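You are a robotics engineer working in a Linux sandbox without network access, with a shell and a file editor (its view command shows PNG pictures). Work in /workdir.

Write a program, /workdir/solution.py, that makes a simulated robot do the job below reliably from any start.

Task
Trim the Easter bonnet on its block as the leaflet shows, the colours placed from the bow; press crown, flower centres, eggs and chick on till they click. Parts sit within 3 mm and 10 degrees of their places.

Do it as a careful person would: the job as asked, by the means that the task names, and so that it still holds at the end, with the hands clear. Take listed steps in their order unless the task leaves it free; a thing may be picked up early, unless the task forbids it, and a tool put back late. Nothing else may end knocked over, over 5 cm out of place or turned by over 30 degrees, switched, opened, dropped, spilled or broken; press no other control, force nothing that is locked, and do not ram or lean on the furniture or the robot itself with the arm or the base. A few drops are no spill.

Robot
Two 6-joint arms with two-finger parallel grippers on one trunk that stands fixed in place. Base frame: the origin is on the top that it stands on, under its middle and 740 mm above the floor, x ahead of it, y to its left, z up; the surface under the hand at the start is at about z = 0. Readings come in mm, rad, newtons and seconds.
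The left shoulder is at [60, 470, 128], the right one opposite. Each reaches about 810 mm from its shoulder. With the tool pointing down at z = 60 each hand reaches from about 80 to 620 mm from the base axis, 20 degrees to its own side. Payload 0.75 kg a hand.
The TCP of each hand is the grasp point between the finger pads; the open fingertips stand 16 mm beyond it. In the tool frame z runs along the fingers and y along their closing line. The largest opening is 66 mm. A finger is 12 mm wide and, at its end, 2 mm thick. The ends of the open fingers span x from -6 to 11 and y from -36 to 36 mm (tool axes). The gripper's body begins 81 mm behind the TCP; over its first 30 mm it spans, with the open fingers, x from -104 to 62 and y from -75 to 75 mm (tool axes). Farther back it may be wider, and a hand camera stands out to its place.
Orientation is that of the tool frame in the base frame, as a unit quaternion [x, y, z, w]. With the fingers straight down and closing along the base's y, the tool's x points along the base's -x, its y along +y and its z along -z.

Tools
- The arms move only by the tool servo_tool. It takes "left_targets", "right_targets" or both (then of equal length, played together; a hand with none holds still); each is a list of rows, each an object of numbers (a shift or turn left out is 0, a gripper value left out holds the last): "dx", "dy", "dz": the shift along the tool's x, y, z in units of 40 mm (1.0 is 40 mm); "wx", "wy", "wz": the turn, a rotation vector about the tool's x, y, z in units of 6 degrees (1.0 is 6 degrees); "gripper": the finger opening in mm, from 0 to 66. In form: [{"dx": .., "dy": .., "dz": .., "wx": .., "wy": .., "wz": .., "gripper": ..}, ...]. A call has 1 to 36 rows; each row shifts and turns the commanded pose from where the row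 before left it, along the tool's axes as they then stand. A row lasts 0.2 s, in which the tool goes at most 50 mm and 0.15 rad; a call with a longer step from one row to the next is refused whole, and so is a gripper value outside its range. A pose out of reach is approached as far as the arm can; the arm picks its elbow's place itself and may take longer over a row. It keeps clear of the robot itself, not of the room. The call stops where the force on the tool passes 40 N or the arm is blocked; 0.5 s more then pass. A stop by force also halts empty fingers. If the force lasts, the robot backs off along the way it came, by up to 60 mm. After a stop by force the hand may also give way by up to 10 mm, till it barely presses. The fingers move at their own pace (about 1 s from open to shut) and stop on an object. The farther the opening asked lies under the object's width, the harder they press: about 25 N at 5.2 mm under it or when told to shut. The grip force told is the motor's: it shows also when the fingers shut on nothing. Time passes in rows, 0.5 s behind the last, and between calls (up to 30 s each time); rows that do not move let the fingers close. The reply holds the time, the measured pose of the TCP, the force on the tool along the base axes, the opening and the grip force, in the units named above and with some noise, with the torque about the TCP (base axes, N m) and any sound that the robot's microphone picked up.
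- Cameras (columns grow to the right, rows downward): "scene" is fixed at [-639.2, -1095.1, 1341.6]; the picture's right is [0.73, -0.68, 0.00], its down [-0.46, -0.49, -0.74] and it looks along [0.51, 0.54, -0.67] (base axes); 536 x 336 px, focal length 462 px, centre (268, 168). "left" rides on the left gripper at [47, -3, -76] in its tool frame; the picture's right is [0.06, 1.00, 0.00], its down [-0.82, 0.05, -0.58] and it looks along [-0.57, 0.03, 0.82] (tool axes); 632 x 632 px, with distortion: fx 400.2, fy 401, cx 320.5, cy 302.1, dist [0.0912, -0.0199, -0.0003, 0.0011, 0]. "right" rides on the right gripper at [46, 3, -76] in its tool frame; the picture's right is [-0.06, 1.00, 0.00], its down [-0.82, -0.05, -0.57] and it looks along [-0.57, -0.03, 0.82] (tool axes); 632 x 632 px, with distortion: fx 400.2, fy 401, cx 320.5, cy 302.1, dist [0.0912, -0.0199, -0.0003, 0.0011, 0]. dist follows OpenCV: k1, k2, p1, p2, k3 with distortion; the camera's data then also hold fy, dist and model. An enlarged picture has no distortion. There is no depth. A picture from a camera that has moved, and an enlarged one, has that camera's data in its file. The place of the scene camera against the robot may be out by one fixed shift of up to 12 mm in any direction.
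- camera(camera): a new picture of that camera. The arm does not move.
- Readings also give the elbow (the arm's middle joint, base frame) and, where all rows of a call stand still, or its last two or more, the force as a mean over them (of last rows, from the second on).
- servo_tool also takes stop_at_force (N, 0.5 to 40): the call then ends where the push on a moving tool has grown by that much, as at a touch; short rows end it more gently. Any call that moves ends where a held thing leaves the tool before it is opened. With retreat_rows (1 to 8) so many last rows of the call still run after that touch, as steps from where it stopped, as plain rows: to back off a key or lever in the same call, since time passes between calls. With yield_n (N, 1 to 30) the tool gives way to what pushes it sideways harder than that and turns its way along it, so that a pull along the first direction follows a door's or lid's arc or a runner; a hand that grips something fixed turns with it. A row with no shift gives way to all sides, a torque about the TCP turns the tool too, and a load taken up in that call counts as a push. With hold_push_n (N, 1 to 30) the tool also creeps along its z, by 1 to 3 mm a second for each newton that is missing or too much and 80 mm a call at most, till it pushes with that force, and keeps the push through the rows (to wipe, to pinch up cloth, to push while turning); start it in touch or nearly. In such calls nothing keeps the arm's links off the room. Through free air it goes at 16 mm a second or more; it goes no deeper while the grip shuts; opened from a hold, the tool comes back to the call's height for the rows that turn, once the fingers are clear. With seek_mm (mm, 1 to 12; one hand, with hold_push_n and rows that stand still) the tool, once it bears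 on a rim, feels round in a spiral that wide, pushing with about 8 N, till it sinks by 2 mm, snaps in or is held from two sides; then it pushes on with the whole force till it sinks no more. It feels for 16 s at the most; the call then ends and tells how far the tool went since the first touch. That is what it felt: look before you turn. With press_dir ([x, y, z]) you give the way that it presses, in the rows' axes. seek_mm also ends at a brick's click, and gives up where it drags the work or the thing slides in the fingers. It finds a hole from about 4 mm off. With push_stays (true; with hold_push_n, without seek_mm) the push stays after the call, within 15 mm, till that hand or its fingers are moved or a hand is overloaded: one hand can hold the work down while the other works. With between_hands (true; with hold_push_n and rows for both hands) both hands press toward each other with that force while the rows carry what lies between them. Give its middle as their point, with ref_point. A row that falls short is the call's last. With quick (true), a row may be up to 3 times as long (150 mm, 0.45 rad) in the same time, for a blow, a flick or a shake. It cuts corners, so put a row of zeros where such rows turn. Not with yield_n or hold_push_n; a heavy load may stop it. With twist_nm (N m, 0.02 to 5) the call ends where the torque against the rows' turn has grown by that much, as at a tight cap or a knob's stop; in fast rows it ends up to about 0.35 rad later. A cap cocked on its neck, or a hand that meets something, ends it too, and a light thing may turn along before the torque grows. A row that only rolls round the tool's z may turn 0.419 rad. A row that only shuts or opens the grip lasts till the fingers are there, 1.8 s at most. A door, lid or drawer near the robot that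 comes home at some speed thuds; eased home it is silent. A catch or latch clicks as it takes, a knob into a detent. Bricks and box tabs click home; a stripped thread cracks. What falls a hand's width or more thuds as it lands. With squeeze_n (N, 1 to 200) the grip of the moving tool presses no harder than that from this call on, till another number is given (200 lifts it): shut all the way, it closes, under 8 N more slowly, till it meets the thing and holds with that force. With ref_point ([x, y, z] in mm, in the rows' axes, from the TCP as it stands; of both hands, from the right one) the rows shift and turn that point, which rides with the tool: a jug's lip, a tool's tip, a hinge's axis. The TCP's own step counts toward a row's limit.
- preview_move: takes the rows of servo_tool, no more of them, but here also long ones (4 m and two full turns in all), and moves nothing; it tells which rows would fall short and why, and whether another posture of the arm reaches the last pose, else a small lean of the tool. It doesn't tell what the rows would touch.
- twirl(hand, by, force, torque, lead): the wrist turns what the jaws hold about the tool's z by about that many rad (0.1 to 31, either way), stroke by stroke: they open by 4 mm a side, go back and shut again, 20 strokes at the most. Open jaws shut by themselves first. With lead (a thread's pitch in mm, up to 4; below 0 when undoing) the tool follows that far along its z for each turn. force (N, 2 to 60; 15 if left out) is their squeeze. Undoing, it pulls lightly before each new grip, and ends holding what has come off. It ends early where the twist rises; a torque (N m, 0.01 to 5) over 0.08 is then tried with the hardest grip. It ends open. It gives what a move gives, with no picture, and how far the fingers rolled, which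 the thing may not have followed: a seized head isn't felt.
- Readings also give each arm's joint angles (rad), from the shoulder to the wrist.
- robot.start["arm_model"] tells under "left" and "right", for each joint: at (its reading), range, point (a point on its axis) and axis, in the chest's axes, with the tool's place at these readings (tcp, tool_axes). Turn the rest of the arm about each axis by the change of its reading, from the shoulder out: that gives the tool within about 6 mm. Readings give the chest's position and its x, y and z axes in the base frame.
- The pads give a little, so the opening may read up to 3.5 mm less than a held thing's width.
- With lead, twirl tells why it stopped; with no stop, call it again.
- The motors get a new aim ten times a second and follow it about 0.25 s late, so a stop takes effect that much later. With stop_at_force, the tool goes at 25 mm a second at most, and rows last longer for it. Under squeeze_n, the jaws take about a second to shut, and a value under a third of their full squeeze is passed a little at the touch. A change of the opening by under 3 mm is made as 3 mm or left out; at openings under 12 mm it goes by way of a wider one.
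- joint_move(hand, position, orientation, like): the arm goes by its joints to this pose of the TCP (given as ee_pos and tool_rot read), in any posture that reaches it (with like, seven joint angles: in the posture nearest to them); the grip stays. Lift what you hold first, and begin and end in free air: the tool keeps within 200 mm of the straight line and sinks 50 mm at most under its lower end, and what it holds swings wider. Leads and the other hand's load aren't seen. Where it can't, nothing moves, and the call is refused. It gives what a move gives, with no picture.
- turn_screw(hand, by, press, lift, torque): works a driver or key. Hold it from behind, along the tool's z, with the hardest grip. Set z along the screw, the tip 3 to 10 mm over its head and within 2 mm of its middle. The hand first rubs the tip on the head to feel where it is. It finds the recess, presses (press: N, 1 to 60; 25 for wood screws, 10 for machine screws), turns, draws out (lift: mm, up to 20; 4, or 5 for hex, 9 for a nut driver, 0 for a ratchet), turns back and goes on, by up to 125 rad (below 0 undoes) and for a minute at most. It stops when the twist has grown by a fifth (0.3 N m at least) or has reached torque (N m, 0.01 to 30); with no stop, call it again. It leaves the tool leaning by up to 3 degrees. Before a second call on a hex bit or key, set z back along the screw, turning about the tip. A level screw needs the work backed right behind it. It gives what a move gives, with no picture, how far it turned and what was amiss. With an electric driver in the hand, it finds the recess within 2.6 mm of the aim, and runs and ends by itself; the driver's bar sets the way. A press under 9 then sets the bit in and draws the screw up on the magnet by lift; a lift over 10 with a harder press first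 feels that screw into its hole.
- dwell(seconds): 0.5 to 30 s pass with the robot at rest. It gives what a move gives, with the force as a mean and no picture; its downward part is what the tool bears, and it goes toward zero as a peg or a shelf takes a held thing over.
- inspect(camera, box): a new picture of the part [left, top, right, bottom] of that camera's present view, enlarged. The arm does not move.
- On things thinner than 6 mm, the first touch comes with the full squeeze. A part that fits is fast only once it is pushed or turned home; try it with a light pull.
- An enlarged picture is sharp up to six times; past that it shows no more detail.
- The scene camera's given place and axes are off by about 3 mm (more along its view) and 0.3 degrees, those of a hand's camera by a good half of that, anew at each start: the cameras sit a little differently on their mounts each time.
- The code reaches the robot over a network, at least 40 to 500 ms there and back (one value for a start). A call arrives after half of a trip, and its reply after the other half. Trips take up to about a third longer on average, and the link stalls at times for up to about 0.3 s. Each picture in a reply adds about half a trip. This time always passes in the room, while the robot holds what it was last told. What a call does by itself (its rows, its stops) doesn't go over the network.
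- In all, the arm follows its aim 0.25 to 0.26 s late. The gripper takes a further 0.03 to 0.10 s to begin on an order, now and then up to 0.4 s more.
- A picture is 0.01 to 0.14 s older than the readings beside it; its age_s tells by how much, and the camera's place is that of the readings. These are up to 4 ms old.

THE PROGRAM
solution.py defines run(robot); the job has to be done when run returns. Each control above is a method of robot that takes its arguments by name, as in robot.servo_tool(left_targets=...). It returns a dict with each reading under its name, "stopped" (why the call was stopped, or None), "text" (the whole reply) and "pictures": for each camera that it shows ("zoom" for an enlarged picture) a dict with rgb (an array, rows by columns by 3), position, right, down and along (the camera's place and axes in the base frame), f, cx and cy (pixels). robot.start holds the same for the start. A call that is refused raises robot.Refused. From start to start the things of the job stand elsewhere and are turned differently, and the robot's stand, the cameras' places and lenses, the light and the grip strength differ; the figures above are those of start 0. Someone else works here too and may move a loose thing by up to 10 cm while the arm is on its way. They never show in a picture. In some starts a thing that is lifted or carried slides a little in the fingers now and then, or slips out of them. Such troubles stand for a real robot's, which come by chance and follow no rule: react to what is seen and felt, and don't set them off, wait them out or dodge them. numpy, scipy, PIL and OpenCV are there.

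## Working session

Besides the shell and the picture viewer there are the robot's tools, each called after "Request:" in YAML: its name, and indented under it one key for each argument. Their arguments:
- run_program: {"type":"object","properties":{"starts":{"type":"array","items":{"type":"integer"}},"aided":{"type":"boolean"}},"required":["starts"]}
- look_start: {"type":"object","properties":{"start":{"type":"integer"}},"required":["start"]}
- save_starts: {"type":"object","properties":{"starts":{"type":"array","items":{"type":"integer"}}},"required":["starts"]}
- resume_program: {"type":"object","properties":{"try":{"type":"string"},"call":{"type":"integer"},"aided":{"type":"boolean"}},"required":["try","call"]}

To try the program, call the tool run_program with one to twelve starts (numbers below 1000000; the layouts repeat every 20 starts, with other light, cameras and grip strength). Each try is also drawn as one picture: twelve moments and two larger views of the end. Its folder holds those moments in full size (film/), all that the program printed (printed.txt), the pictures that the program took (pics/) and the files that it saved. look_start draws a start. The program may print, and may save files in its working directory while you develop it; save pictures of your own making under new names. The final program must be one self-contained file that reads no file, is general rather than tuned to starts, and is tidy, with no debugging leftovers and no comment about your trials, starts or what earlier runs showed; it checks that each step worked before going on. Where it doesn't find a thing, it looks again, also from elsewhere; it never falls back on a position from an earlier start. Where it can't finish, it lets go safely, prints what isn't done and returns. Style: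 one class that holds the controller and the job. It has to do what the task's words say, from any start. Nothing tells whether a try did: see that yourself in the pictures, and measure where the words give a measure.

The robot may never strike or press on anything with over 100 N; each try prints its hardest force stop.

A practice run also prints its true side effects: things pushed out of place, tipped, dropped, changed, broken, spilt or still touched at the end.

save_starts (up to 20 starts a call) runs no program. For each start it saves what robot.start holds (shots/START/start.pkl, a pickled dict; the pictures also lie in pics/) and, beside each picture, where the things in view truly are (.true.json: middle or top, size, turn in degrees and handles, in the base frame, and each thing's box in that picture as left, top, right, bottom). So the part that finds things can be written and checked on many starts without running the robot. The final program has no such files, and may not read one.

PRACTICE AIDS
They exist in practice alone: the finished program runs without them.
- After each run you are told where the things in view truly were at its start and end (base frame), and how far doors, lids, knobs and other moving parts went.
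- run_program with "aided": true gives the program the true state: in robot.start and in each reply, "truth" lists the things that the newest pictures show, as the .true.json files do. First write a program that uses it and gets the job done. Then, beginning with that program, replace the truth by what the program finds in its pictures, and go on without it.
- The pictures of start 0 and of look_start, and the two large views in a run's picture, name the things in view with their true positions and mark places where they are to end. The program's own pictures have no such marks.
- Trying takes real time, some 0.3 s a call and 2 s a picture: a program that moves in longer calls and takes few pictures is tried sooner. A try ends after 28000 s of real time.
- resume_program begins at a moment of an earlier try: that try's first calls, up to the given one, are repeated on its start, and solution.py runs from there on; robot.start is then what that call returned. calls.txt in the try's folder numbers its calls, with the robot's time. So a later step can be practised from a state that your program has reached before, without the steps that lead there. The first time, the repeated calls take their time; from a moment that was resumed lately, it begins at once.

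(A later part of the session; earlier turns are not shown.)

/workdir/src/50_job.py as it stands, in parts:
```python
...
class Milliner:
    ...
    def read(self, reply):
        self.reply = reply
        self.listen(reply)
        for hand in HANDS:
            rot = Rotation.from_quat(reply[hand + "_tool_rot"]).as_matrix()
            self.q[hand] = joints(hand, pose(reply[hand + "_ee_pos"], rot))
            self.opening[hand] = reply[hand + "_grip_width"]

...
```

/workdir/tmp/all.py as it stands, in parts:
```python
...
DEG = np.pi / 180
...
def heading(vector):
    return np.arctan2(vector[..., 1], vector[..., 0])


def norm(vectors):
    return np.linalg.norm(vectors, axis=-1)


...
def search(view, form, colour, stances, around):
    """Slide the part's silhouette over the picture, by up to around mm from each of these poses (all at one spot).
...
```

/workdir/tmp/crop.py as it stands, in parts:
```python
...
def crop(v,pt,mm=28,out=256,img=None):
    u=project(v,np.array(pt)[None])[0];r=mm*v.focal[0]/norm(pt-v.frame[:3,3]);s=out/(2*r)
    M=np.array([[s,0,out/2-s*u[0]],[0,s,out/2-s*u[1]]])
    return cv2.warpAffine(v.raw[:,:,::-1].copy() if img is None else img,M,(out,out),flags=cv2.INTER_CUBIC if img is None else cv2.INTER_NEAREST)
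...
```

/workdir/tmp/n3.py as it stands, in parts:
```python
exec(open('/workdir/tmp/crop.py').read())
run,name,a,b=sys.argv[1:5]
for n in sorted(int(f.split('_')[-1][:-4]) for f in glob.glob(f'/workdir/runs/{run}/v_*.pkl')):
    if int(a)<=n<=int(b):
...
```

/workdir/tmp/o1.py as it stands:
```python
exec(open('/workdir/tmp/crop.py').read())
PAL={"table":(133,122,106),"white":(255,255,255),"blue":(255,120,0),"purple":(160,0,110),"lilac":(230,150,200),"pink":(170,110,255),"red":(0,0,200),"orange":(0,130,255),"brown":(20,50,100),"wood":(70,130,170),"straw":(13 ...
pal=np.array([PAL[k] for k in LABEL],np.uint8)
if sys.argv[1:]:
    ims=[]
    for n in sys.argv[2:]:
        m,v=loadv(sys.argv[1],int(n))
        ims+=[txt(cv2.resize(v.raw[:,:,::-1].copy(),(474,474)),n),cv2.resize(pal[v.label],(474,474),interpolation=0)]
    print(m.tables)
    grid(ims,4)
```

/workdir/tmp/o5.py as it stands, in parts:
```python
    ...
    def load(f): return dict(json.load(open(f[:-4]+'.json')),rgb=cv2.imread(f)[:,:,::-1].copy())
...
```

Request:
resume_program:
  try: "065_start19"
  call: 1013
  aided: true

```text
start 19: the program ran to its end; ended at 2115 s after 32 calls; force stops 0; side effects: hat egg is still touched; picture: runs/066_start19/film.png
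truly, at the start (base frame, mm): wooden hat block middle [333.0, -16.0, 34.0], turned -81.0 degrees; bonnet brim middle [218.0, 228.0, 13.0], turned 5.0 degrees; lilac hatband middle [483.0, 159.0, 7.0], turned -91.0 degrees; yarn nest middle [394.0, 301.0, 7.0], turned -82.0 degrees; felt leaf ring middle [182.0, -58.0, 6.0], turned -89.0 degrees; large pink flower middle [109.0, -155.0, 9.0], turned 96.0 degrees; small purple flower middle [399.0, -254.0, 9.0], turned 54.0 degrees; felt leaf ring middle [254.0, -227.0, 6.0], turned 174.0 degrees; large lilac flower middle [322.0, -382.0, 9.0], turned 99.0 degrees; small white flower middle [340.0, -168.0, 9.0], turned -61.0 degrees; felt leaf ring middle [181.0, -333.0, 6.0], turned 147.0 degrees; large purple flower middle [475.0, -427.0, 9.0], turned -34.0 degrees; small pink flower middle [479.0, -351.0, 9.0], turned -26.0 degrees; bonnet crown middle [399.0, 135.0, 26.0], turned -79.0 degrees; felt chick middle [417.0, 209.0, 12.0], turned -48.0 degrees; flower centre middle [322.0, -223.0, 8.0], turned 21.0 degrees
truly, at the end (base frame, mm): bonnet brim middle [334.0, -15.0, 53.0], turned -123.0 degrees; lilac hatband middle [334.0, -15.0, 50.0], turned -123.0 degrees; yarn nest middle [394.0, 301.0, 7.0], turned -82.0 degrees; felt leaf ring middle [398.0, -30.0, 49.0], turned -121.0 degrees; large pink flower middle [290.0, -63.0, 55.0], turned 93.0 degrees; felt leaf ring middle [290.0, -64.0, 49.0], turned 59.0 degrees; felt leaf ring middle [315.0, 48.0, 49.0], turned -1.0 degrees; bonnet crown middle [334.0, -15.0, 69.0], turned -84.0 degrees; felt chick middle [417.0, 209.0, 12.0], turned -48.0 degrees; flower centre middle [315.0, 48.0, 65.0], turned 178.0 degrees; blue felt egg middle [270.0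, -1.0, 71.0], turned 42.0 degrees; green felt egg middle [220.0, -418.0, 12.0], turned -76.0 degrees; trimmings board middle [488.0, -165.0, 10.0], turned -90.0 degrees; leaflet middle [624.0, -142.0, 133.0], turned -90.0 degrees; colour chart middle [634.0, 244.0, 133.0], turned -87.0 degrees
[1017 2078s r] inspect ('egg', 'blue') 0.89 0.86 0.75 [277.69  -4.28  60.52] 1 43.4
[1019 2084s r] refit egg 0.81 0.88 [ 0.06 -0.45 -0.3  -0.54  0.17  0.07] 0.99 1
[1022 2090s r] settled 1 [-0.16 -0.06 -1.96]
[1023 2090s r] refit egg 0.79 0.88 [-0.02 -0.28 -0.1  -0.36 -0.   -0.43] 0.99 1
[1028 2097s r] refit egg 0.74 0.92 [-0.13  0.19  0.35  0.17  0.14 -0.04] 0.77 1
[1033 2107s r] gripped egg -0.13 22.6 1.7 [-0.73 -0.24 -1.02]
[1035 2108s r] pull [276.4   -1.86  66.59] [3.0, 5.6, -1.6] 22.6 [('bonnet brim', [335.0, -14.0, 53.0], 0)]
[1037 2110s r] pull [275.83  -3.37  66.78] [1.8, 3.6, -3.2] 22.6 [('bonnet brim', [335.0, -15.0, 53.0], 0)]
[1039 2111s r] pull [275.36  -4.78  68.27] [-0.1, -0.6, -4.3] 22.6 [('bonnet brim', [334.0, -15.0, 53.0], 0)]
[1041 2113s r] pull [275.38  -4.27  70.37] [-0.7, -0.3, -4.2] 22.6 [('bonnet brim', [334.0, -15.0, 53.0], 0)]
[1043 2114s r] pull [275.59  -3.86  74.37] [0.6, -0.7, -4.4] 22.6 [('bonnet brim', [334.0, -15.0, 53.0], 0)]
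[1045 2115s r] pull [275.31  -4.65  76.78] [0.1, 0.7, -3.4] 22.6 [('bonnet brim', [334.0, -15.0, 53.0], 0)]
```

```bash
cd /workdir; python - <<'E'
import glob,re,numpy as np
for run in sorted(glob.glob('/workdir/runs/065_start*'))+sorted(glob.glob('/workdir/runs/058_start*')):
    L=open(run+'/printed.txt').read().split('\n');seq=None;out=[]
    for i,l in enumerate(L):
        if ' lowered ' in l or ' refit ' in l:
            low=re.findall(r"\[([^\]]*)\]",l)[1] if ' lowered ' in l else None; seq=[]
        if ' press ' in l:
            seq.append([float(x) for x in re.findall(r"\[([^\]]*)\]",l)[1].split()])
            if ' press ' not in L[i+1] and 'snap' not in L[i+1]:
                ok='snap' in L[i-1]
                done=[x for x in L[i:] if 'DONE' in x][:1];k=re.search(r"DONE \(\('(\w+)', '(\w)",done[0])
                if k[1]=='crown': continue
                lo=np.array([float(x) for x in low.split()]) if low else None
                s=np.array(seq[-2] if ok and len(seq)>1 else seq[-1])
                out.append(f"{k[1][:3]}{'' if ok else '!!'}:"+(f"o{np.hypot(*lo[:2]):.1f},t{np.hypot(*lo[3:5]):.0f}," if low else 'tap,')+f"s{np.hypot(*s[:2]):.1f},z{s[2]:.1f}")
    if out: print(run[-11:],*out)
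E
```

```text
/065_start0 cen:o0.3,t2,s0.4,z-0.6 cen:o0.7,t1,s0.2,z-0.1 cen:o0.3,t3,s0.4,z0.1 egg:o0.4,t1,s0.6,z-0.3 egg:o1.2,t1,s0.2,z-0.9 egg:o0.3,t2,s0.6,z-2.5 chi:tap,s1.8,z-0.8
/065_start1 cen:o0.9,t1,s0.6,z-0.2 cen:o0.2,t1,s0.3,z-0.2 cen:o0.5,t1,s0.1,z-0.1 egg:o0.3,t2,s0.7,z-0.5 egg:o0.1,t1,s1.1,z-0.4 egg:o0.3,t1,s1.2,z-0.3
065_start10 cen:o0.9,t1,s0.6,z-1.1 cen:o0.2,t1,s0.6,z-1.0 egg!!:o0.3,t4,s1.2,z-0.7 egg!!:tap,s5.2,z-1.8 egg:tap,s2.3,z-0.7 egg:o1.0,t3,s0.9,z-0.5 egg:o0.4,t0,s0.0,z-0.2 chi:tap,s3.5,z-1.3
065_start11 cen:o0.5,t1,s0.4,z-0.9 cen:o0.9,t1,s0.3,z-1.0 cen:o0.3,t5,s0.2,z-0.2 egg:o0.6,t3,s0.3,z-0.5 egg:o1.3,t1,s0.3,z-0.2 egg:o2.1,t3,s0.3,z-1.1 chi!!:tap,s4.9,z-10.7 chi!!:tap,s4.7,z-10.0 chi!!:tap,s6.3,z-10.2
065_start12 cen:o0.7,t4,s0.3,z-0.3 cen:o0.3,t1,s0.2,z-0.1 cen:o0.4,t4,s0.3,z-0.2 egg:o0.8,t2,s0.3,z-0.7 egg:o0.4,t2,s0.1,z-0.6 egg:o0.8,t1,s0.4,z-0.4 chi:tap,s0.9,z-0.4
065_start13 cen:o1.0,t1,s0.4,z-0.2 cen:o0.5,t2,s0.1,z-0.1 cen:o0.5,t3,s0.2,z-0.3 egg:o0.8,t1,s2.6,z-0.5 egg:o0.8,t2,s1.0,z-0.6 egg:o1.0,t2,s0.4,z-0.2 chi:tap,s2.3,z-2.9
065_start15 cen:o0.5,t1,s1.0,z-0.4 cen:o0.3,t2,s1.1,z-0.1 cen:o0.8,t1,s0.0,z-0.2 egg:o0.8,t1,s0.5,z-0.2 egg:o1.3,t2,s1.0,z-3.0 egg:o1.3,t2,s1.0,z-0.7 chi:tap,s1.6,z-1.3
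065_start19 cen:o0.1,t2,s0.0,z-0.1 cen:o0.6,t2,s0.3,z-0.0 cen:o2.4,t6,s1.6,z-0.6 egg!!:o2.9,t6,s3.4,z-6.8 egg!!:tap,s5.0,z-2.3 egg!!:tap,s4.6,z-1.6 egg!!:tap,s4.3,z-1.6 egg:o0.5,t2,s0.4,z0.0 egg!!:o0.8,t0,s3.3,z-2.8 egg!!:tap,s3.7,z-0.4 egg!!:tap,s4.0,z-0.7 egg!!:tap,s3.7,z-0.4 chi:tap,s3.4,z-2.3
/065_start4 cen:o0.9,t2,s0.4,z-0.2 cen:o0.4,t2,s0.3,z-0.2
/065_start6 cen:o1.9,t2,s2.1,z-2.9 cen:o0.3,t2,s0.3,z-0.1 cen:o0.6,t2,s0.3,z-0.3 egg:o0.9,t1,s0.5,z-1.1 egg:o0.7,t3,s0.4,z-1.6 egg:o0.7,t2,s0.3,z-0.6 chi:tap,s2.2,z-2.0
/065_start7 cen:o0.4,t2,s0.2,z-0.1 cen:o0.1,t1,s0.3,z-1.1 cen:o0.3,t4,s0.2,z-0.2 egg!!:o0.4,t1,s1.6,z-0.6 egg!!:tap,s3.4,z-2.2 egg:tap,s1.8,z-1.0 egg:o0.6,t0,s0.6,z-0.1 egg:o0.4,t4,s0.4,z-0.6 chi:tap,s2.4,z-0.8
/065_start8 cen:o1.8,t1,s0.1,z-0.9 cen:o0.7,t4,s0.4,z-1.1 egg:o0.4,t2,s0.5,z-1.4 egg:o0.9,t1,s0.3,z-0.2 egg:o0.5,t1,s0.4,z-0.4 chi:tap,s2.1,z-1.2
058_start13 cen:o0.9,t1,s0.2,z-0.2
058_start16 cen:o0.9,t1,s0.6,z-1.1 cen:o0.6,t2,s0.4,z-1.1 egg!!:o0.4,t2,s1.8,z-6.0 egg!!:tap,s3.8,z-2.0 egg:tap,s1.7,z-0.3 egg:o0.6,t2,s0.1,z-0.2 egg:o0.6,t0,s0.3,z-0.3 chi:tap,s2.5,z-1.2
058_start17 cen:o0.5,t1,s0.1,z-0.6 cen:o0.2,t2,s0.2,z-1.1 egg!!:o1.2,t3,s1.2,z-3.2 egg:tap,s1.8,z-1.0 egg:o0.7,t1,s0.3,z-0.4 egg:o0.0,t1,s0.1,z-0.1 chi:tap,s2.3,z-1.8
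/058_start2 cen:o0.7,t1,s0.2,z-0.2 cen:o1.0,t1,s0.2,z-0.2 cen:o1.1,t4,s1.0,z-0.4 egg!!:o3.0,t5,s3.1,z-4.4 egg!!:tap,s5.1,z-2.2 egg!!:tap,s5.0,z-2.8 egg:tap,s1.5,z-1.2 egg:o0.9,t1,s1.8,z-0.9 egg:o2.1,t1,s0.4,z-0.4 chi:tap,s3.8,z-3.1
/058_start3 cen:o0.7,t1,s0.1,z-0.2 cen:o0.2,t1,s0.4,z-1.0 cen:o0.9,t1,s0.3,z-0.8 egg!!:o4.9,t2,s3.0,z-4.8 egg:o0.7,t2,s0.5,z-0.3 egg!!:o1.8,t6,s1.9,z-1.9 egg!!:tap,s5.6,z-0.8 egg:tap,s0.8,z-0.3 egg:o0.7,t1,s0.3,z-0.2 chi:tap,s1.9,z-9.3
/058_start5 cen:o0.2,t2,s0.4,z-0.3 cen:o0.3,t2,s0.5,z-1.0 cen:o0.6,t1,s0.7,z-0.7 egg:o0.9,t0,s0.7,z-1.5 egg:o0.9,t1,s0.5,z-0.4 egg:o0.1,t2,s0.2,z-0.2 chi:tap,s2.6,z-2.1
/058_start9 cen:o0.3,t1,s0.1,z-0.2 cen:o0.6,t1,s0.3,z-0.3 cen:o0.6,t1,s1.7,z-0.2 egg!!:o0.1,t2,s2.9,z-4.6 egg!!:tap,s4.5,z-2.1 egg!!:tap,s4.4,z-1.9 egg:tap,s2.1,z-1.4 egg:o0.3,t1,s1.3,z-0.5 egg:o0.5,t1,s0.4,z-0.2 chi:tap,s2.9,z-0.8
```

```bash
cd /workdir; for r in 065_start10 065_start7 058_start16 058_start9 058_start2; do echo == $r; awk "/DONE \(\('centre', 'gold'\), 320/{f=1} /DONE \(\('egg', 'blue/{f=0} f" runs/$r/printed.txt | grep "press\|lowered\|in_place\|snap\|gripped\|refit" | sed 's/  */ /g' | cut -c1-110 | awk '/press/{sub(/.*press/,""); printf "%s;", $0; next} {print "\n" $0}' | grep -v '^$' | tail -12; done
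```

```text
== 065_start10
[966 2147s l] refit egg 0.67 0.89 [ 0.02 -0.32 -0.6 -0.31 -0.45 0.3 ] 0.99 2
[969 2153s l] refit egg 0.66 0.94 [ 0.78 0.19 0.75 -0.2 -0.2 -0.29] 0.99 2
[971 2158s l] gripped egg 0.43 22.0 1.7 [-0.65 0.52 0.23]
[996 2201s l] lowered -0.88 [ 0.22 0.27 -0.88 3.3 1.72 0.66] [1.5, -2.3, 2.6]
 [-0. -0.01 -0.2 ] [0.5, -0.8, 10.8]; [ 0.09 -0.21 -0.39] [-0.4, 0.1, 15.3]; [ 0.18 -0.33 -0.39] [-1.9, 2.3, 20.3]; [ 0.47 -0.53 -0.49] [-1.6, 2.3, 22.6]; [ 0.56 -0.64 -0.59] [-2.1, 3.7, 28.8]; [ 0.85 -0.85 -0.69] [-3.4, 5.6, 34.7];
[1010 2225s l] in_place egg [ 0.08 -0.82 -0.5 0.46 2.29 -0.97]
[1013 2239s l] refit egg 0.82 0.88 [ 0.46 -0.12 0.67 -0.54 0.27 0.8 ] 0.99 3
 [ 0.57 -1.1 -0.03] [0.6, -2.2, 9.7]; [ 1.24 -1.82 -0.52] [-0.2, -1.8, 13.1]; [ 1.42 -2.65 -1.11] [0.5, -1.0, 15.2]; [ 1.6 -2.95 -1.33] [-1.5, 0.4, 18.3]; [ 1.68 -3.16 -1.53] [-1.8, 1.8, 23.5]; [ 1.86 -3.57 -1.63] [-3.2, 2.4, 28.6]; [ 2.13 -4.79 -1.84] [-2.5, 4.3, 33.2];
[1028 2264s l] refit egg 0.8 0.88 [ 0.06 -0.29 0.06 0.23 -0.48 0.3 ] 0.99 2
 [ 0.67 -0.91 -0.31] [1.1, -0.9, 10.3]; [ 1.44 -1.73 -0.71] [0.8, -0.4, 13.2];
 [1036] TEXT ['heard: snap'] ['heard']
 [ 0.93 -1.03 -1.7 ] [-1.1, 2.5, 18.1];
== 065_start7
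[801 1876s l] refit egg 0.62 0.91 [-0.05 -0.11 -0.29 0.08 0.06 0.77] 0.99 5
[805 1883s l] refit egg 0.59 0.94 [ 0.66 -1.28 0.41 -0.43 0.36 -0.55] 0.99 5
[806 1886s l] gripped egg -0.52 19.9 10.0 [-0.21 2.13 -0.79]
[834 1945s l] lowered -1.08 [-0.13 -0.4 -1.08 -0.76 -0.03 -1.23] [0.1, 0.8, 5.6]
 [ 0.09 -0.11 -0.2 ] [0.3, 0.9, 12.5]; [ 0.18 -0.23 -0.38] [-2.2, 3.8, 19.2]; [ 0.36 -0.56 -0.46] [-3.7, 6.8, 25.5]; [ 0.81 -1.34 -0.59] [-5.6, 7.2, 29.3];
[849 1975s l] in_place egg [ 1.67 -3.18 1.74 0.25 -1.62 1.15]
[852 1988s l] refit egg 0.8 0.88 [ 0.1 -0.01 -0.31 0.45 -0.09 0.01] 0.99 2
 [-0.02 -0.01 -0.69] [-1.6, 1.3, 5.7]; [ 0.45 -0.63 -1.19] [0.1, 1.7, 12.1]; [ 1.21 -1.47 -1.76] [-1.2, 1.5, 16.4]; [ 1.37 -2.19 -2.05] [-2.2, 3.3, 22.1]; [ 1.64 -2.51 -2.04] [-2.7, 2.7, 27.3]; [ 1.93 -2.83 -2.22] [-4.4, 5.1, 33.4];
[869 2029s l] refit egg 0.76 0.86 [-0.25 -0.07 -0.4 0.3 -0.16 0.4 ] 0.99 3
 [ 0.67 -0.54 -0.27] [0.1, -1.2, 9.4]; [ 1.23 -1.36 -0.96] [0.9, 0.1, 13.6];
 [877] TEXT ['heard: snap'] ['heard', 'stops so far']
 [ 1.01 -1.56 -1.86] [-1.7, 2.4, 17.2];
== 058_start16
[878 2070s l] refit egg 0.55 0.89 [-0.27 -0.42 0.88 -0.21 0.02 0.49] 0.99 7
[882 2076s l] refit egg 0.69 0.92 [ 0.06 0.51 -0.05 -0.74 0.25 0.24] 0.97 6
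[883 2080s l] gripped egg -0.63 22.9 1.3 [ 1.05 1.27 -1.05]
[898 2106s l] lowered -2.07 [ 0.36 0.15 -2.07 -0.69 1.9 1.11] [0.2, -0.9, 3.6]
 [ 0.3 0.2 -0.6] [1.7, -0.8, 10.0]; [ 0.5 0.2 -1.52] [-1.3, 1.3, 13.4]; [ 0.6 0. -3.12] [-1.6, 3.3, 15.8]; [ 1.01 -0.39 -4.62] [-2.8, 3.3, 15.4]; [ 1.3 -0.59 -5.64] [-2.8, 5.0, 22.1]; [ 1.4 -0.79 -5.74] [-4.0, 6.0, 28.1]; [ 1.4 -1.09 -5.95] [-6.4, 8.3, 36.7];
[913 2132s l] in_place egg [-0.63 1.36 -0.44 1.9 0.86 5.28]
[915 2140s l] refit egg 0.8 0.88 [ 0.1 -0.27 0.06 -0.28 -1.09 -0.12] 0.99 2
 [ 0.4 -0.5 -0.21] [-1.0, 1.3, 8.4]; [ 0.9 -1.8 -0.75] [-1.5, 0.8, 14.7]; [ 1.5 -2.5 -1.47] [-2.7, 2.5, 18.4]; [ 1.6 -2.9 -1.69] [-2.3, 2.2, 22.3]; [ 1.7 -3.41 -2.01] [-4.0, 3.8, 32.3];
[929 2167s l] refit egg 0.8 0.87 [ 0.85 -0.7 -0.15 -0.31 -0.03 -0.08] 0.99 1
 [ 0.39 -0.5 -0.21] [1.2, -1.4, 8.7]; [ 1. -1.4 -0.33] [-1.5, 0.8, 13.1];
 [938] TEXT ['heard: snap'] ['heard']
 [ 1. -1.4 -1.16] [-2.1, 1.2, 19.5];
== 058_start9
[803 1974s r] gripped egg -0.82 22.4 1.3 [-0.47 0.7 -1.01]
[818 2005s r] lowered -3.46 [ 0.09 -0.12 -3.46 0.97 -1.15 0.07] [-0.3, 0.8, 2.7]
 [-0.02 0.31 -1.01] [0.8, 1.9, 8.1]; [-0.13 0.33 -1.51] [-1.1, -2.6, 6.1]; [-0.14 0.23 -2.41] [-1.2, -1.6, 8.7]; [-0.35 0.54 -3.43] [-2.0, -2.6, 10.8]; [-0.39 0.66 -4.26] [-0.2, -1.8, 14.7]; [-0.39 0.87 -4.35] [-1.6, -1.8, 18.3]; [-0.4 1.08 -4.36] [-2.6, -4.7, 20.9]; [-0.72 1.49 -4.49] [-3.8, -6.3, 24.4]; [-0.85 1.82 -4.51] [-2.3, -6.9, 27.2]; [-0.55 2.32 -4.6 ] [-3.7, -9.0, 30.5]; [-0.68 2.83 -4.63] [-5.2, -9.4, 33.5];
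[838 2044s r] in_place egg [-2.58 1.96 -0.49 -2.71 0.99 -0.27]
[840 2050s r] refit egg 0.85 0.84 [ 0.09 0.17 0.74 -0.46 -0.4 -0.23] 0.99 3
 [ 0.39 0.51 -0.51] [0.4, 1.0, 7.3]; [ 0.57 1.02 -0.82] [0.5, 2.0, 10.2]; [ 0.84 1.24 -1.14] [2.7, 2.4, 11.9]; [ 1.13 1.75 -1.45] [1.0, 1.9, 14.2]; [ 1.41 2.36 -1.86] [1.5, 1.3, 16.5]; [ 1.49 2.57 -1.89] [0.4, 0.0, 17.0]; [ 1.67 2.88 -1.9 ] [0.3, -2.2, 20.7]; [ 1.86 2.99 -1.91] [-0.8, -2.5, 24.1]; [ 1.84 3. -2.03] [-1.7, -2.5, 26.6]; [ 2.02 3.2 -2.05] [-0.6, -2.3, 27.2]; [ 2.02 3.82 -1.94] [-2.6, -4.3, 31.0]; [ 2.09 4.03 -2.08] [-2.6, -4.9, 35.4];
[865 2104s r] refit egg 0.79 0.85 [ 0.4 2.04 -0.64 0.16 0.58 0.62] 0.99 3
 [ 0.08 0.5 -0.13] [-0.1, 0.3, 6.8]; [ 0.26 1.72 -0.54] [0.4, 2.4, 10.8]; [ 0.53 2.43 -0.98] [0.0, 3.5, 12.3]; [ 0.6 2.74 -1.22] [0.5, 2.4, 14.0]; [ 0.59 2.75 -1.23] [0.7, 1.3, 15.3]; [ 0.68 2.96 -1.35] [-0.3, -1.0, 18.2]; [ 0.88 3.27 -1.64] [-0.8, -2.5, 19.4]; [ 0.95 3.49 -1.76] [-0.5, -2.0, 22.6]; [ 1.04 3.8 -1.77] [-1.6, -2.9, 25.7]; [ 1.11 3.81 -1.91] [-1.2, -2.9, 27.6]; [ 1.2 4.11 -1.93] [-1.5, -4.2, 31.2]; [ 1.3 4.23 -1.92] [-2.5, -4.3, 33.4];
[889 2154s r] refit egg 0.85 0.81 [-0.05 0.65 0.34 0.82 -1.17 0.53] 0.99 2
 [ 0.16 0.6 -0.95] [2.4, 5.5, 8.7]; [ 0.27 0.82 -0.93] [2.6, 5.0, 10.1]; [ 0.34 1.13 -1.16] [1.5, 4.0, 11.6]; [ 0.42 2.05 -1.38] [0.7, 3.5, 13.5];
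 [902] TEXT ['heard: snap'] ['heard']
 [ 0.29 1.85 -1.92] [0.7, 2.6, 15.6];
== 058_start2
[939 2088s l] gripped egg 0.08 22.2 1.9 [ 0.1 2.39 -0.17]
[959 2124s l] lowered -2.33 [-3.01 -0.01 -2.33 -1.04 -4.96 0.83] [0.6, -0.5, 2.5]
 [ 0.02 0. -0.18] [-1.8, 1.2, 4.9]; [ 0.11 -0.09 -0.78] [-0.8, 1.7, 7.1]; [ 0.21 -0.3 -1.37] [-0.1, 1.5, 9.3]; [ 0.48 -0.6 -2.49] [-0.7, 3.3, 13.1]; [ 0.65 -0.79 -4.01] [-1.1, 0.3, 15.3]; [ 0.73 -1.01 -4.02] [-0.7, 1.7, 19.2]; [ 0.8 -1.22 -4.04] [-0.5, 0.8, 21.8]; [ 0.87 -1.63 -4.26] [-1.2, 2.7, 27.2]; [ 1.06 -2.04 -4.27] [-2.7, 5.5, 28.7]; [ 1.33 -2.75 -4.4 ] [-1.9, 5.0, 31.6];
[978 2155s l] in_place egg [ 1.13 -1.97 0.2 -0.18 1.39 1.64]
[981 2171s l] refit egg 0.91 0.88 [ 0.35 -0.27 0.17 0.4 -0.35 0.25] 0.99 1
 [ 0.27 -0.9 -0.64] [0.4, -2.0, 6.9]; [ 0.56 -1.71 -0.95] [0.1, -0.2, 9.2]; [ 0.82 -2.13 -1.58] [2.2, -3.4, 13.0]; [ 1.19 -2.33 -1.91] [1.7, -2.0, 16.2]; [ 1.46 -2.75 -1.93] [0.8, -0.7, 16.9]; [ 1.56 -2.97 -1.93] [-0.2, -0.2, 19.7]; [ 1.83 -3.37 -2.25] [-0.3, 2.1, 23.3]; [ 2.01 -3.78 -2.37] [-0.2, 2.4, 26.6]; [ 2.11 -4.19 -2.08] [-1.9, 4.5, 30.2]; [ 2.2 -4.59 -2.18] [-3.3, 4.5, 33.6];
[1003 2215s l] refit egg 0.83 0.85 [ 0.53 -0.78 0.71 -0.18 0.55 0.66] 0.99 1
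 [ 0.29 -0.29 -1.2 ] [0.1, -1.3, 6.4]; [ 0.77 -1.21 -1.82] [0.7, -1.8, 11.2]; [ 1.04 -2.32 -2.05] [0.3, -1.4, 14.1]; [ 1.32 -2.83 -2.27] [1.6, -2.6, 14.5]; [ 1.39 -2.95 -2.39] [0.0, -1.0, 17.6]; [ 1.39 -3.16 -2.39] [0.3, 0.1, 19.0]; [ 1.47 -3.27 -2.5 ] [-0.9, 0.8, 21.7]; [ 1.35 -3.67 -2.63] [-1.6, 1.0, 25.3]; [ 1.43 -3.99 -2.65] [-2.3, 3.1, 28.4]; [ 2. -4.2 -2.76] [-2.8, 3.8, 31.9]; [ 2.1 -4.5 -2.77] [-2.7, 4.9, 35.3];
[1026 2256s l] refit egg 0.78 0.87 [-0. -2.13 -0.31 -0.33 -1.03 0.11] 0.99 0
 [ 0.28 -0.19 -1.32] [2.3, -5.4, 8.7]; [ 0.56 -0.7 -1.14] [2.3, -4.5, 11.4]; [ 0.84 -1.21 -1.25] [1.1, -3.2, 13.6];
 [1036] TEXT ['heard: snap'] ['heard']
 [ 0.81 -1.91 -2.29] [0.3, -1.8, 14.4];
```

```bash
cd /workdir; cat tmp/q2.py; python - <<'E'
import glob,re,numpy as np
for run in sorted(glob.glob('/workdir/runs/065_start*'))+sorted(glob.glob('/workdir/runs/058_start*')):
    L=open(run+'/printed.txt').read().split('\n');out=[]
    for i,l in enumerate(L):
        if ' lowered ' in l:
            done=[x for x in L[i:] if 'DONE' in x][:1]
            k=re.search(r"DONE \(\('(\w+)', '(\w)",done[0]) if done else None
            if k and k[1]=='egg':
                ent=[x for x in L[i-3:i] if 'entered' in x];hold=[x for x in L[i-4:i] if ' hold ' in x]
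                ok=any('snap' in x for x in L[i:i+14] if True) and not any('inspect' in x for x in L[i:i+16])
                print(run[-8:],k[2],'ok ' if ok else 'BAD',re.sub(' +',' ',' '.join([hold[-1].split('hold')[1] if hold else '', '|',ent[-1].split('entered')[1].split(']')[0] if ent else '','|',l.split('lowered')[1].split('[')[0]])),l.split(']')[0])
E
```

```text
import sys;A=sys.argv[1:];sys.argv=sys.argv[:1]
exec(open('/workdir/tmp/o1.py').read())
run,kind,colour=A[:3];ims=[]
for n in A[3:]:
    m,v=loadv(run,int(n));th=min((t for t in m.things if t.sort==(kind,colour) and not t.step),key=lambda t:norm(t.frame[:3,3]-v.tool[:3,3]))
    form=SHAPES[kind];w=m.isolate(v,th);c=middle(kind,th.frame)
    f=judge([w],th.sort,fit([w],form,colour,th.frame,[4,4,1.2,.02,.02,.05],(12,6,4,2.5,2)))
    g=judge([w],th.sort,fit([w],form,colour,th.frame,[4,4,10,.2,.2,.05],(12,6,4,2.5,2)))
    rows,clear=match_edges(w,form,colour,f.frame,2);print(n,round(f.share,2),round(f.filled,2),len(rows),clear,'free',round(g.share,2),(gap(g.frame,f.frame)*[1,1,1,57,57,57]).round(1))
    im=np.uint8(np.clip(v.raw[:,:,::-1]*1.8,0,255));S=2*max(form.radius,form.height/2)
    a=crop(v,c,S,380,im);u0=project(v,c[None])[0];s=380/(2*S*v.focal[0]/norm(c-v.frame[:3,3]))
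    b=a.copy()
    for u in project(v,carry(f.frame,outline(v,form.solids[None],f.frame)[0])): cv2.circle(b,tuple(np.int32((u-u0)*s+190)),1,(0,0,255),-1)
    for u in rows[:,5:7]: cv2.circle(b,tuple(np.int32((u-u0)*s+190)),1,(0,255,0),-1)
    ims+=[txt(b,n),crop(v,c,S,380,pal[w.label])]
grid(ims,4)
5_start0 b BAD  0.79 0.9 [ 0.42 0.52 -0.33 0.95 -0.62 -0.16] 21.3 | [-0.2 0.33 0.81 -0.54 -0.86 -0.28 | -1.26  [1046 2131s r
5_start0 o BAD  0.82 0.95 [-0.56 0.01 1.32 -0.12 -0.39 0.92] 22.6 | [ 0.07 -0.58 -1.55 -0.06 -0.98 -1.06 | -0.93  [1571 3307s r
5_start0 l ok   0.83 0.94 [-0.21 0.17 -0.11 -0.58 -1.75 -0.23] 20.7 | [ 0.39 -0.38 0.78 -1.64 -1.41 -0.35 | -1.31  [1651 3472s r
5_start1 b BAD  0.65 0.94 [ 1.66 -0.24 -0.48 0.22 1.18 0.71] 19.9 | [-0.01 -1.12 0.24 -1.81 -0.5 -0.47 | -1.17  [934 2002s l
5_start1 o ok   0.73 0.94 [-0.07 -0.11 0.05 0.52 -0.18 0.21] 19.9 | [ 0.08 -0.61 -0.15 0.35 -0.62 0.22 | -3.68  [1004 2155s r
5_start1 l ok   0.81 0.95 [ 0.39 -0.06 -0.13 0.31 1.85 0.08] 19.9 | [ 0.24 -0.57 0.64 -1.01 -0.66 0.11 | -1.67  [1046 2227s r
_start10 b BAD  0.87 0.94 [ 1.41 -0.06 -1. 1.61 4.24 -0.65] 22.0 | [-0.48 1.8 0.65 3.4 1.77 0.74 | -0.88  [996 2201s l
_start10 o BAD  0.7 0.98 [-0.46 -0.05 -0.14 -0.09 -2.01 1.01] 22.8 | [ 0.87 -0.51 0.04 -0.1 -2.71 -1.16 | -2.09  [1089 2389s l
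_start10 l ok   0.84 0.97 [-0.16 0.07 -0.08 -0.36 -0.34 0.65] 21.3 | [ 0.27 0.47 -0.01 0.09 -0.24 -1.01 | -0.77  [1153 2528s l
_start11 b BAD  0.72 0.93 [ 2.44 0.15 -1.13 -0.35 4.25 1.84] 20.3 | [-0.71 -0.32 1.5 -0.04 2.58 -1.7 | -1.16  [928 1939s l
_start11 o BAD  0.88 0.96 [ 0.07 0.02 -0.03 -0.03 0.41 -0.89] 19.8 | [ 0.73 -0.41 0.22 -0.27 -0.41 0.85 | -1.29  [996 2097s l
_start11 l ok   0.77 0.95 [ 0.17 -0.13 0.88 0.55 2.43 0.44] 22.6 | [ 0.05 -0.19 -1.34 -2.71 -0.14 -0.33 | -1.62  [1060 2242s l
_start12 b BAD  0.93 0.94 [ 0.01 0.04 0.01 0.02 0.13 -0.07] 20.0 | [-0.35 0.06 0.72 -1.07 -0.66 -0.07 | -1.94  [993 2324s l
_start12 o BAD  0.86 0.96 [-0.03 0.08 -0.14 -0.11 -0.18 0.05] 19.8 | [ 0.12 -0.62 0.39 -0.87 -0.8 -0.08 | -0.33  [1066 2502s l
_start12 l ok   0.76 0.95 [-0.15 0.02 -0.07 -0.01 -0.74 -0.1 ] 22.3 | [-0.19 -0.07 0.87 -0.65 -1.13 -0.31 | -0.91  [1264 2984s l
_start13 b BAD  0.79 0.92 [ 0.11 -0.09 -0.04 0.18 0.24 -0.04] 20.2 | [ 0.32 0.67 -0.51 0.8 -0.68 -0.59 | -0.84  [960 2140s r
_start13 o BAD  0.94 0.97 [ 0.27 -0.13 -0.05 0.66 1.34 -0.85] 21.6 | [-0.25 0.18 -0.2 1.82 0.65 0.65 | -0.87  [1036 2304s r
_start13 l ok   0.72 0.95 [ 0.14 -0.1 -0.47 0.07 -0.01 1.21] 21.3 | [ 0.2 -0.01 0.37 -1.16 -1.62 -0.55 | -1.13  [1139 2511s l
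_start15 b BAD  0.91 0.88 [-0.09 0.01 0.05 0.02 -0.13 0.02] 20.0 | [-0.02 -0.26 -0.59 -0.81 -0.6 0.18 | -0.79  [1319 3144s l
_start15 o BAD  0.93 0.96 [ 1.08 0.51 -1.88 -0.21 -0.03 -0.57] 20.8 | [-0.1 0.56 0.35 0.86 -1.08 0.22 | -2.08  [1432 3380s r
_start15 l ok   0.75 0.94 [ 0.05 -0. -0.07 0.12 0.04 0.56] 20.0 | [ 0.3 -0.84 -1.22 -1.07 -0.89 -0.37 | -1.01  [1558 3639s l
_start19 b BAD  0.73 0.87 [-0.05 0.15 -0.66 -0.46 -5.93 0.76] 21.8 | [-0.3 0.91 -0.05 -2.31 -5.16 -0.14 | -1.82  [923 1917s r
_start19 o BAD  0.86 0.95 [-0.21 0.04 0.02 0.06 -0.84 -0.47] 22.3 | [ 0.53 0.23 -0.15 0.55 -1.24 1.12 | -0.75  [1076 2205s r
_start19 l BAD  0.95 0.96 [-0.12 0.02 -0.05 -0.09 -0.52 -0.41] 21.8 | [ 0.08 -0.41 0.46 -0.22 0.26 0.75 | -0.41  [1163 2384s r
5_start6 b BAD  0.76 0.95 [ 0.98 -0.2 0.54 0.15 0.89 0.97] 21.8 | [-0.47 -0.91 -1.62 -1.13 0.01 -1.15 | -1.83  [838 1715s l
5_start6 o BAD  0.87 0.95 [ 0.05 -0.19 0.62 0.54 1.45 -0.38] 22.7 | [ 0.82 -0.48 -0.92 -2.21 -0.67 0.3 | -0.87  [906 1862s l
5_start6 l ok   0.86 0.96 [-0.14 -0.08 -0.68 -0.05 -1.71 0.61] 21.3 | [ 0.56 -0.53 0.92 0.86 -1.96 -1.05 | -0.78  [972 2008s l
5_start7 b BAD  0.77 0.96 [ 0.13 0.11 0.05 -0.57 0.54 0.82] 20.3 | [-0.52 -0.5 0.31 -0.67 0.09 -1.15 | -1.08  [834 1945s l
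5_start7 o BAD  0.88 0.96 [ 0.14 -0.06 0.25 0. 0.59 -0.86] 19.5 | [-0.25 -0.06 -0.06 -0.54 0.08 0.56 | -0.72  [970 2280s l
5_start7 l ok   0.7 0.97 [-2.02 0.19 0.48 -0.27 -4.03 -0.02] 22.2 | [ 1.97 1.42 -0.55 1.8 -3.87 -0.12 | -0.98  [1064 2512s l
5_start8 b BAD  0.74 0.96 [ 1.54 -0.04 -0.45 -1.65 2.62 2.74] 20.7 | [-1.25 0.4 0.18 1. 1.73 -2.5 | -0.88  [979 2199s l
5_start8 o BAD  0.74 0.96 [ 0.09 -0.02 0.01 0.12 0.56 0.05] 20.7 | [ 0.73 0.19 0.03 -0.82 -0.26 -0.46 | -1.67  [1075 2406s l
5_start8 l ok   0.84 0.96 [ 0.06 -0.01 0.05 -0.01 0.23 -0.38] 22.2 | [-0.44 0.4 0.33 -0.69 -0.6 0.71 | -1.0  [1142 2557s l
_start16 b BAD  0.57 0.95 [ 0.7 -0.57 -0.44 -0.12 2.5 -1.33] 22.1 | [-1.62 -1.13 -0.27 -0.81 2.12 1.23 | -2.07  [898 2106s l
_start16 o BAD  0.83 0.97 [-0.13 -0.17 -0.01 0.68 -0.58 -0.6 ] 19.8 | [ 0.84 -0.28 -0.2 -1.33 -0.98 0.43 | -0.86  [1002 2352s l
_start16 l ok   0.87 0.96 [-0.04 0.11 -0.46 -1.06 0.09 1.36] 19.7 | [ 0.11 -0.47 0.36 0.09 0.12 -1.24 | -2.71  [1098 2609s l
_start17 b BAD  0.6 0.94 [ 2.04 -0.08 -1.37 -0.3 3.1 0.64] 21.9 | [-1.43 -0.82 2.02 0.11 2.36 -0.45 | -2.52  [1156 2885s l
_start17 o BAD  0.87 0.96 [ 0.05 -0.01 0.04 0.06 0.24 -0.76] 20.8 | [ 0.28 -0.23 0.42 -0.54 -0.59 0.71 | -0.76  [1250 3123s l
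_start17 l ok   0.85 0.96 [-0.03 0.05 0.02 -0.23 -0.05 0.52] 20.5 | [-0.27 0.02 0.08 -0.05 -0.37 -0.77 | -1.14  [1316 3281s l
8_start2 b BAD  0.88 0.93 [ 0.15 -0.1 -1.11 -1. -4.62 -0.87] 22.2 | [-0.24 -1.29 -0.02 -1.04 -5.11 0.91 | -2.33  [959 2124s l
8_start2 o BAD  0.87 0.97 [-0.7 0.04 0.96 -0.33 -0.98 0.66] 22.2 | [-1.18 0.11 -2.84 0.15 0.78 -1.04 | -1.13  [1122 2478s l
8_start2 l ok   0.71 0.95 [-0.29 0.2 0.25 -0.32 -0. 0.53] 21.5 | [-0.08 -1.57 -0.15 -0.45 -0.63 -0.63 | -0.8  [1200 2653s l
8_start3 b BAD  0.52 0.96 [ 2.95 -0.53 -0.41 -0.44 -2.21 -1.33] 19.6 | [-1.42 -2.81 1.1 0.87 -1.53 1.12 | -0.8  [1081 2231s l
8_start3 b BAD  0.62 0.95 [-0.01 0.05 -0.31 -0.05 -0.37 -0.35] 20.0 | [ 0.08 -1.12 0.65 -1.66 -0.44 0.09 | -1.59  [1264 2673s l
8_start3 o BAD  0.83 0.96 [-1.28 0.12 0.82 -0.21 -5.79 -0.67] 20.2 | [ 0.24 -0.01 -0.57 3.08 -4.68 0.36 | -4.73  [1358 2880s l
8_start3 l ok   0.81 0.94 [ 0.07 -0.09 0.09 0.18 0.71 -1.46] 20.8 | [ 0.45 -0.15 -0.2 -1.28 -0.27 0.86 | -0.84  [1477 3128s l
8_start5 b BAD  0.69 0.95 [ 0.21 0.13 0.26 -0.44 0.82 0.6 ] 20.2 | [ 0.85 -0.06 -1.96 -0.33 -0.25 -0.74 | -1.62  [762 1567s l
8_start5 o BAD  0.71 0.98 [-0.01 0.11 0.74 -0.04 1.19 1.77] 21.1 | [ 1.28 -0.05 3.08 -0.89 -0.28 -1.86 | -2.27  [856 1772s l
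8_start5 l ok   0.84 0.95 [-0.01 -0.02 0.1 0.1 0.08 -1.03] 20.6 | [-0.28 -0.26 -0.42 -1.05 -1.4 0.57 | -0.99  [925 1927s l
8_start9 b BAD  0.64 0.9 [ 1.05 0.26 -0.7 0.21 1.32 0.46] 22.7 | [ 1.06 0.72 1.44 1.16 -1.34 -0.02 | -3.46  [818 2005s r
8_start9 o BAD  0.9 0.95 [-0.08 -0.01 -0.06 0.1 -0.4 0.08] 20.2 | [-0.18 -1.01 1.8 0.11 0.34 0.58 | -2.54  [985 2391s r
8_start9 l ok   0.7 0.92 [ 0.3 -0.06 -0.09 0.08 0.73 0.46] 20.0 | [-0.2 -0.24 0.1 -0.45 -0.28 -0.62 | -0.69  [1080 2632s l
```

```bash
cd /workdir; cat > tmp/n4.py <<'E'
exec(open('/workdir/tmp/crop.py').read())
from collections import defaultdict
R=defaultdict(list)
for run in sorted(glob.glob('/workdir/runs/065_start*')+glob.glob('/workdir/runs/058_start*')+glob.glob('/workdir/runs/050_start*')):
    per=defaultdict(list)
    for f in glob.glob(run+'/v_*.pkl'):
        n=int(f.split('_')[-1][:-4])
        if n<700: continue
        d=pickle.load(open(f,'rb'));T=d['truth'] or []
        b=[t for t in T if 'brim' in t['name']]
        if not b: continue
        b=b[0]
        for t in T:
            if 'egg' in t['name'] or 'centre' in t['name']:
                o=np.subtract(t['centre'],b['centre'])
                if abs(norm(o[:2])-66)<5 and o[2]<(10 if 'egg' in t['name'] else 14) and o[2]>0 and t['tilt']<12:
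                    a=(heading(o)/DEG-b['yaw'])%360
                    per[t['name'],round(a/20)].append((a,norm(o[:2]),t['centre'][2],t['tilt'],n))
    for k,v in per.items():
        R[k].append(np.mean(v,0)[:4])
        if 'egg' in k[0]: print(run[-11:],k,len(v),np.mean(v,0).round(1),[(x[4],x[2],x[3]) for x in sorted(v,key=lambda x:x[4])][:8])
for k,v in R.items(): print(k,len(v),np.mean(v,0),np.std(v,0))
E
python tmp/n4.py | cut -c1-220
```

```text
050_start15 ('blue felt egg', 14) 34 [ 289.6   65.6   60.     0.  1380.9] [(1280, 60.0, 0), (1295, 60.0, 0), (1298, 60.0, 0), (1300, 60.0, 0), (1308, 60.0, 0), (1312, 60.0, 0), (1321, 60.0, 0), (1323, 60.0, 0)]
050_start15 ('blue felt egg', 15) 20 [ 290.5   65.8   60.     0.  1235.8] [(1198, 60.0, 0), (1201, 60.0, 0), (1203, 60.0, 0), (1210, 60.0, 0), (1213, 60.0, 0), (1216, 60.0, 0), (1218, 60.0, 0), (1226, 60.0, 0)]
/050_start4 ('blue felt egg', 14) 42 [ 289.7   65.8   60.     0.  1137.4] [(1043, 60.0, 0), (1046, 60.0, 0), (1048, 60.0, 0), (1052, 60.0, 0), (1055, 60.0, 0), (1059, 60.0, 0), (1062, 60.0, 0), (1071, 60.0, 0)]
/050_start4 ('blue felt egg', 15) 24 [ 290.6   66.8   60.     0.  1300.3] [(1237, 60.0, 0), (1241, 60.0, 0), (1245, 60.0, 0), (1248, 60.0, 0), (1269, 60.0, 0), (1271, 60.0, 0), (1277, 60.0, 0), (1281, 60.0, 0)]
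/050_start4 ('orange felt egg', 2) 5 [  49.6   65.6   60.     0.  1271.6] [(1237, 60.0, 0), (1241, 60.0, 0), (1245, 60.0, 0), (1248, 60.0, 0), (1387, 60.0, 0)]
/050_start4 ('orange felt egg', 3) 2 [  50.5   66.1   60.     0.  1209.5] [(1208, 60.0, 0), (1211, 60.0, 0)]
058_start17 ('blue felt egg', 15) 27 [ 290.3   66.1   60.     0.  1265.7] [(1198, 60.0, 0), (1204, 60.0, 0), (1209, 60.0, 0), (1213, 60.0, 0), (1217, 60.0, 0), (1227, 60.0, 0), (1231, 60.0, 0), (1234, 60.0, 0)]
058_start17 ('orange felt egg', 2) 36 [  49.5   66.1   60.     0.  1350.7] [(1259, 60.0, 0), (1262, 60.0, 0), (1266, 60.0, 0), (1271, 60.0, 0), (1275, 60.0, 0), (1279, 60.0, 0), (1282, 60.0, 0), (1296, 60.0, 0)]
058_start17 ('blue felt egg', 14) 31 [ 289.4   66.1   60.     0.  1383. ] [(1325, 60.0, 0), (1329, 60.0, 0), (1332, 60.0, 0), (1335, 60.0, 0), (1337, 60.0, 0), (1340, 60.0, 0), (1345, 60.0, 0), (1351, 60.0, 0)]
058_start17 ('green felt egg', 8) 19 [ 169.4   65.9   60.     0.  1393.1] [(1353, 60.0, 0), (1355, 60.0, 0), (1358, 60.0, 0), (1368, 60.0, 0), (1372, 60.0, 0), (1375, 60.0, 0), (1378, 60.0, 0), (1386, 60.0, 0)]
058_start17 ('green felt egg', 9) 4 [ 170.3   65.8   60.     0.  1330.2] [(1325, 60.0, 0), (1329, 60.0, 0), (1332, 60.0, 0), (1335, 60.0, 0)]
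/058_start3 ('blue felt egg', 14) 43 [ 289.9   66.5   60.     0.  1449. ] [(1275, 60.0, 0), (1277, 60.0, 0), (1279, 60.0, 0), (1283, 60.0, 0), (1286, 60.0, 0), (1290, 60.0, 0), (1293, 60.0, 0), (1301, 60.0, 0)]
/058_start3 ('blue felt egg', 15) 10 [ 290.8   66.6   60.     0.  1456.1] [(1414, 60.0, 0), (1418, 60.0, 0), (1428, 60.0, 0), (1432, 60.0, 0), (1435, 60.0, 0), (1438, 60.0, 0), (1452, 60.0, 0), (1455, 60.0, 0)]
/058_start9 ('blue felt egg', 14) 20 [289.2  66.5  60.    0.  940.7] [(906, 60.0, 0), (908, 60.0, 0), (910, 60.0, 0), (915, 60.0, 0), (919, 60.0, 0), (922, 60.0, 0), (924, 60.0, 0), (932, 60.0, 0)]
/058_start9 ('blue felt egg', 15) 2 [290.4  65.7  60.    0.  991. ] [(983, 60.0, 0), (999, 60.0, 0)]
/065_start0 ('blue felt egg', 15) 134 [ 290.5   66.1   60.     0.  1335.9] [(1056, 60.0, 0), (1071, 60.0, 0), (1078, 60.0, 0), (1089, 60.0, 0), (1091, 60.0, 0), (1096, 60.0, 0), (1099, 60.0, 0), (1103, 60.0, 0)]
065_start10 ('blue felt egg', 14) 53 [ 289.7   65.7   60.1    0.  1133.4] [(1008, 61.0, 0), (1010, 61.0, 0), (1013, 61.0, 0), (1028, 61.0, 0), (1040, 60.0, 0), (1042, 60.0, 0), (1044, 60.0, 0), (1048, 60.0, 0)]
065_start10 ('orange felt egg', 3) 31 [  50.3   65.4   60.     0.  1169.7] [(1099, 60.0, 0), (1104, 60.0, 0), (1109, 60.0, 0), (1112, 60.0, 0), (1116, 60.0, 0), (1119, 60.0, 0), (1128, 60.0, 0), (1132, 60.0, 0)]
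065_start10 ('green felt egg', 9) 17 [ 170.3   65.8   60.     0.  1202.7] [(1161, 60.0, 0), (1165, 60.0, 0), (1168, 60.0, 0), (1171, 60.0, 0), (1190, 60.0, 0), (1192, 60.0, 0), (1195, 60.0, 0), (1202, 60.0, 0)]
065_start10 ('orange felt egg', 2) 1 [  49.1   65.4   60.     0.  1316. ] [(1316, 60.0, 0)]
065_start10 ('blue felt egg', 15) 1 [ 290.6   65.4   60.     0.  1087. ] [(1087, 60.0, 0)]
065_start11 ('blue felt egg', 15) 28 [ 290.2   66.2   60.     0.  1008.4] [(937, 60.0, 0), (940, 60.0, 0), (944, 60.0, 0), (948, 60.0, 0), (951, 60.0, 0), (954, 60.0, 0), (957, 60.0, 0), (967, 60.0, 0)]
065_start11 ('blue felt egg', 14) 20 [ 289.8   66.6   60.     0.  1146.4] [(1105, 60.0, 0), (1108, 60.0, 0), (1111, 60.0, 0), (1115, 60.0, 0), (1118, 60.0, 0), (1121, 60.0, 0), (1123, 60.0, 0), (1133, 60.0, 0)]
065_start12 ('blue felt egg', 15) 48 [ 290.6   66.1   60.     0.  1222.3] [(1077, 60.0, 0), (1080, 60.0, 0), (1084, 60.0, 0), (1090, 60.0, 0), (1096, 60.0, 0), (1099, 60.0, 0), (1102, 60.0, 0), (1110, 60.0, 0)]
065_start12 ('blue felt egg', 14) 14 [ 289.6   66.1   60.     0.  1032.4] [(1002, 60.0, 0), (1005, 60.0, 0), (1009, 60.0, 0), (1016, 60.0, 0), (1020, 60.0, 0), (1024, 60.0, 0), (1028, 60.0, 0), (1038, 60.0, 0)]
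065_start15 ('blue felt egg', 14) 41 [ 289.5   65.3   60.     0.  1540.1] [(1444, 60.0, 0), (1447, 60.0, 0), (1449, 60.0, 0), (1453, 60.0, 0), (1456, 60.0, 0), (1460, 60.0, 0), (1462, 60.0, 0), (1470, 60.0, 0)]
065_start15 ('blue felt egg', 15) 24 [ 290.2   65.8   60.     0.  1377.9] [(1330, 60.0, 0), (1333, 60.0, 0), (1335, 60.0, 0), (1341, 60.0, 0), (1349, 60.0, 0), (1353, 60.0, 0), (1355, 60.0, 0), (1364, 60.0, 0)]
/065_start6 ('orange felt egg', 3) 29 [ 50.5  65.9  60.    0.  998.8] [(920, 60.0, 0), (923, 60.0, 0), (927, 60.0, 0), (931, 60.0, 0), (934, 60.0, 0), (937, 60.0, 0), (957, 60.0, 0), (962, 60.0, 0)]
/065_start6 ('blue felt egg', 14) 3 [ 289.9   66.3   60.     0.  1081.3] [(1069, 60.0, 0), (1081, 60.0, 0), (1094, 60.0, 0)]
/065_start6 ('blue felt egg', 15) 2 [290.4  65.5  60.    0.  937. ] [(917, 60.0, 0), (957, 60.0, 0)]
/065_start7 ('blue felt egg', 14) 12 [289.3  65.9  60.    0.  937.4] [(881, 60.0, 0), (884, 60.0, 0), (887, 60.0, 0), (890, 60.0, 0), (895, 60.0, 0), (898, 60.0, 0), (901, 60.0, 0), (909, 60.0, 0)]
/065_start7 ('blue felt egg', 15) 37 [ 290.1   66.3   60.     0.  1067.7] [(980, 60.0, 0), (983, 60.0, 0), (987, 60.0, 0), (993, 60.0, 0), (997, 60.0, 0), (1000, 60.0, 0), (1002, 60.0, 0), (1012, 60.0, 0)]
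/065_start8 ('blue felt egg', 15) 6 [ 290.6   66.1   60.     0.  1123.3] [(1085, 60.0, 0), (1124, 60.0, 0), (1128, 60.0, 0), (1130, 60.0, 0), (1133, 60.0, 0), (1140, 60.0, 0)]
/065_start8 ('blue felt egg', 14) 43 [ 289.7   66.    60.     0.  1122.3] [(988, 60.0, 0), (991, 60.0, 0), (993, 60.0, 0), (1002, 60.0, 0), (1006, 60.0, 0), (1010, 60.0, 0), (1012, 60.0, 0), (1023, 60.0, 0)]
('flower centre', 17) 9 [349.61  65.95  65.09   0.12] [0.17 0.27 0.26 0.34]
('flower centre', 18) 8 [350.51  65.99  65.26   0.05] [0.17 0.21 0.68 0.13]
('blue felt egg', 14) 12 [289.61  66.03  60.01   0.  ] [0.23 0.39 0.02 0.  ]
('blue felt egg', 15) 13 [290.45  66.03  60.     0.  ] [0.19 0.38 0.   0.  ]
('flower centre', 11) 9 [229.62  66.1   65.     0.  ] [0.19 0.22 0.   0.  ]
('orange felt egg', 2) 3 [49.41 65.68 60.    0.  ] [0.19 0.29 0.   0.  ]
('flower centre', 12) 9 [230.46  66.02  65.     0.  ] [0.24 0.33 0.   0.  ]
('orange felt egg', 3) 3 [50.43 65.8  60.    0.  ] [0.11 0.29 0.   0.  ]
('green felt egg', 8) 1 [169.39  65.92  60.     0.  ] [0. 0. 0. 0.]
('flower centre', 6) 7 [110.4   66.05  65.     0.  ] [0.08 0.34 0.   0.  ]
('green felt egg', 9) 2 [170.3   65.78  60.     0.  ] [0.05 0.02 0.   0.  ]
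('flower centre', 5) 7 [109.61  66.02  65.     0.  ] [0.2  0.28 0.   0.  ]
```

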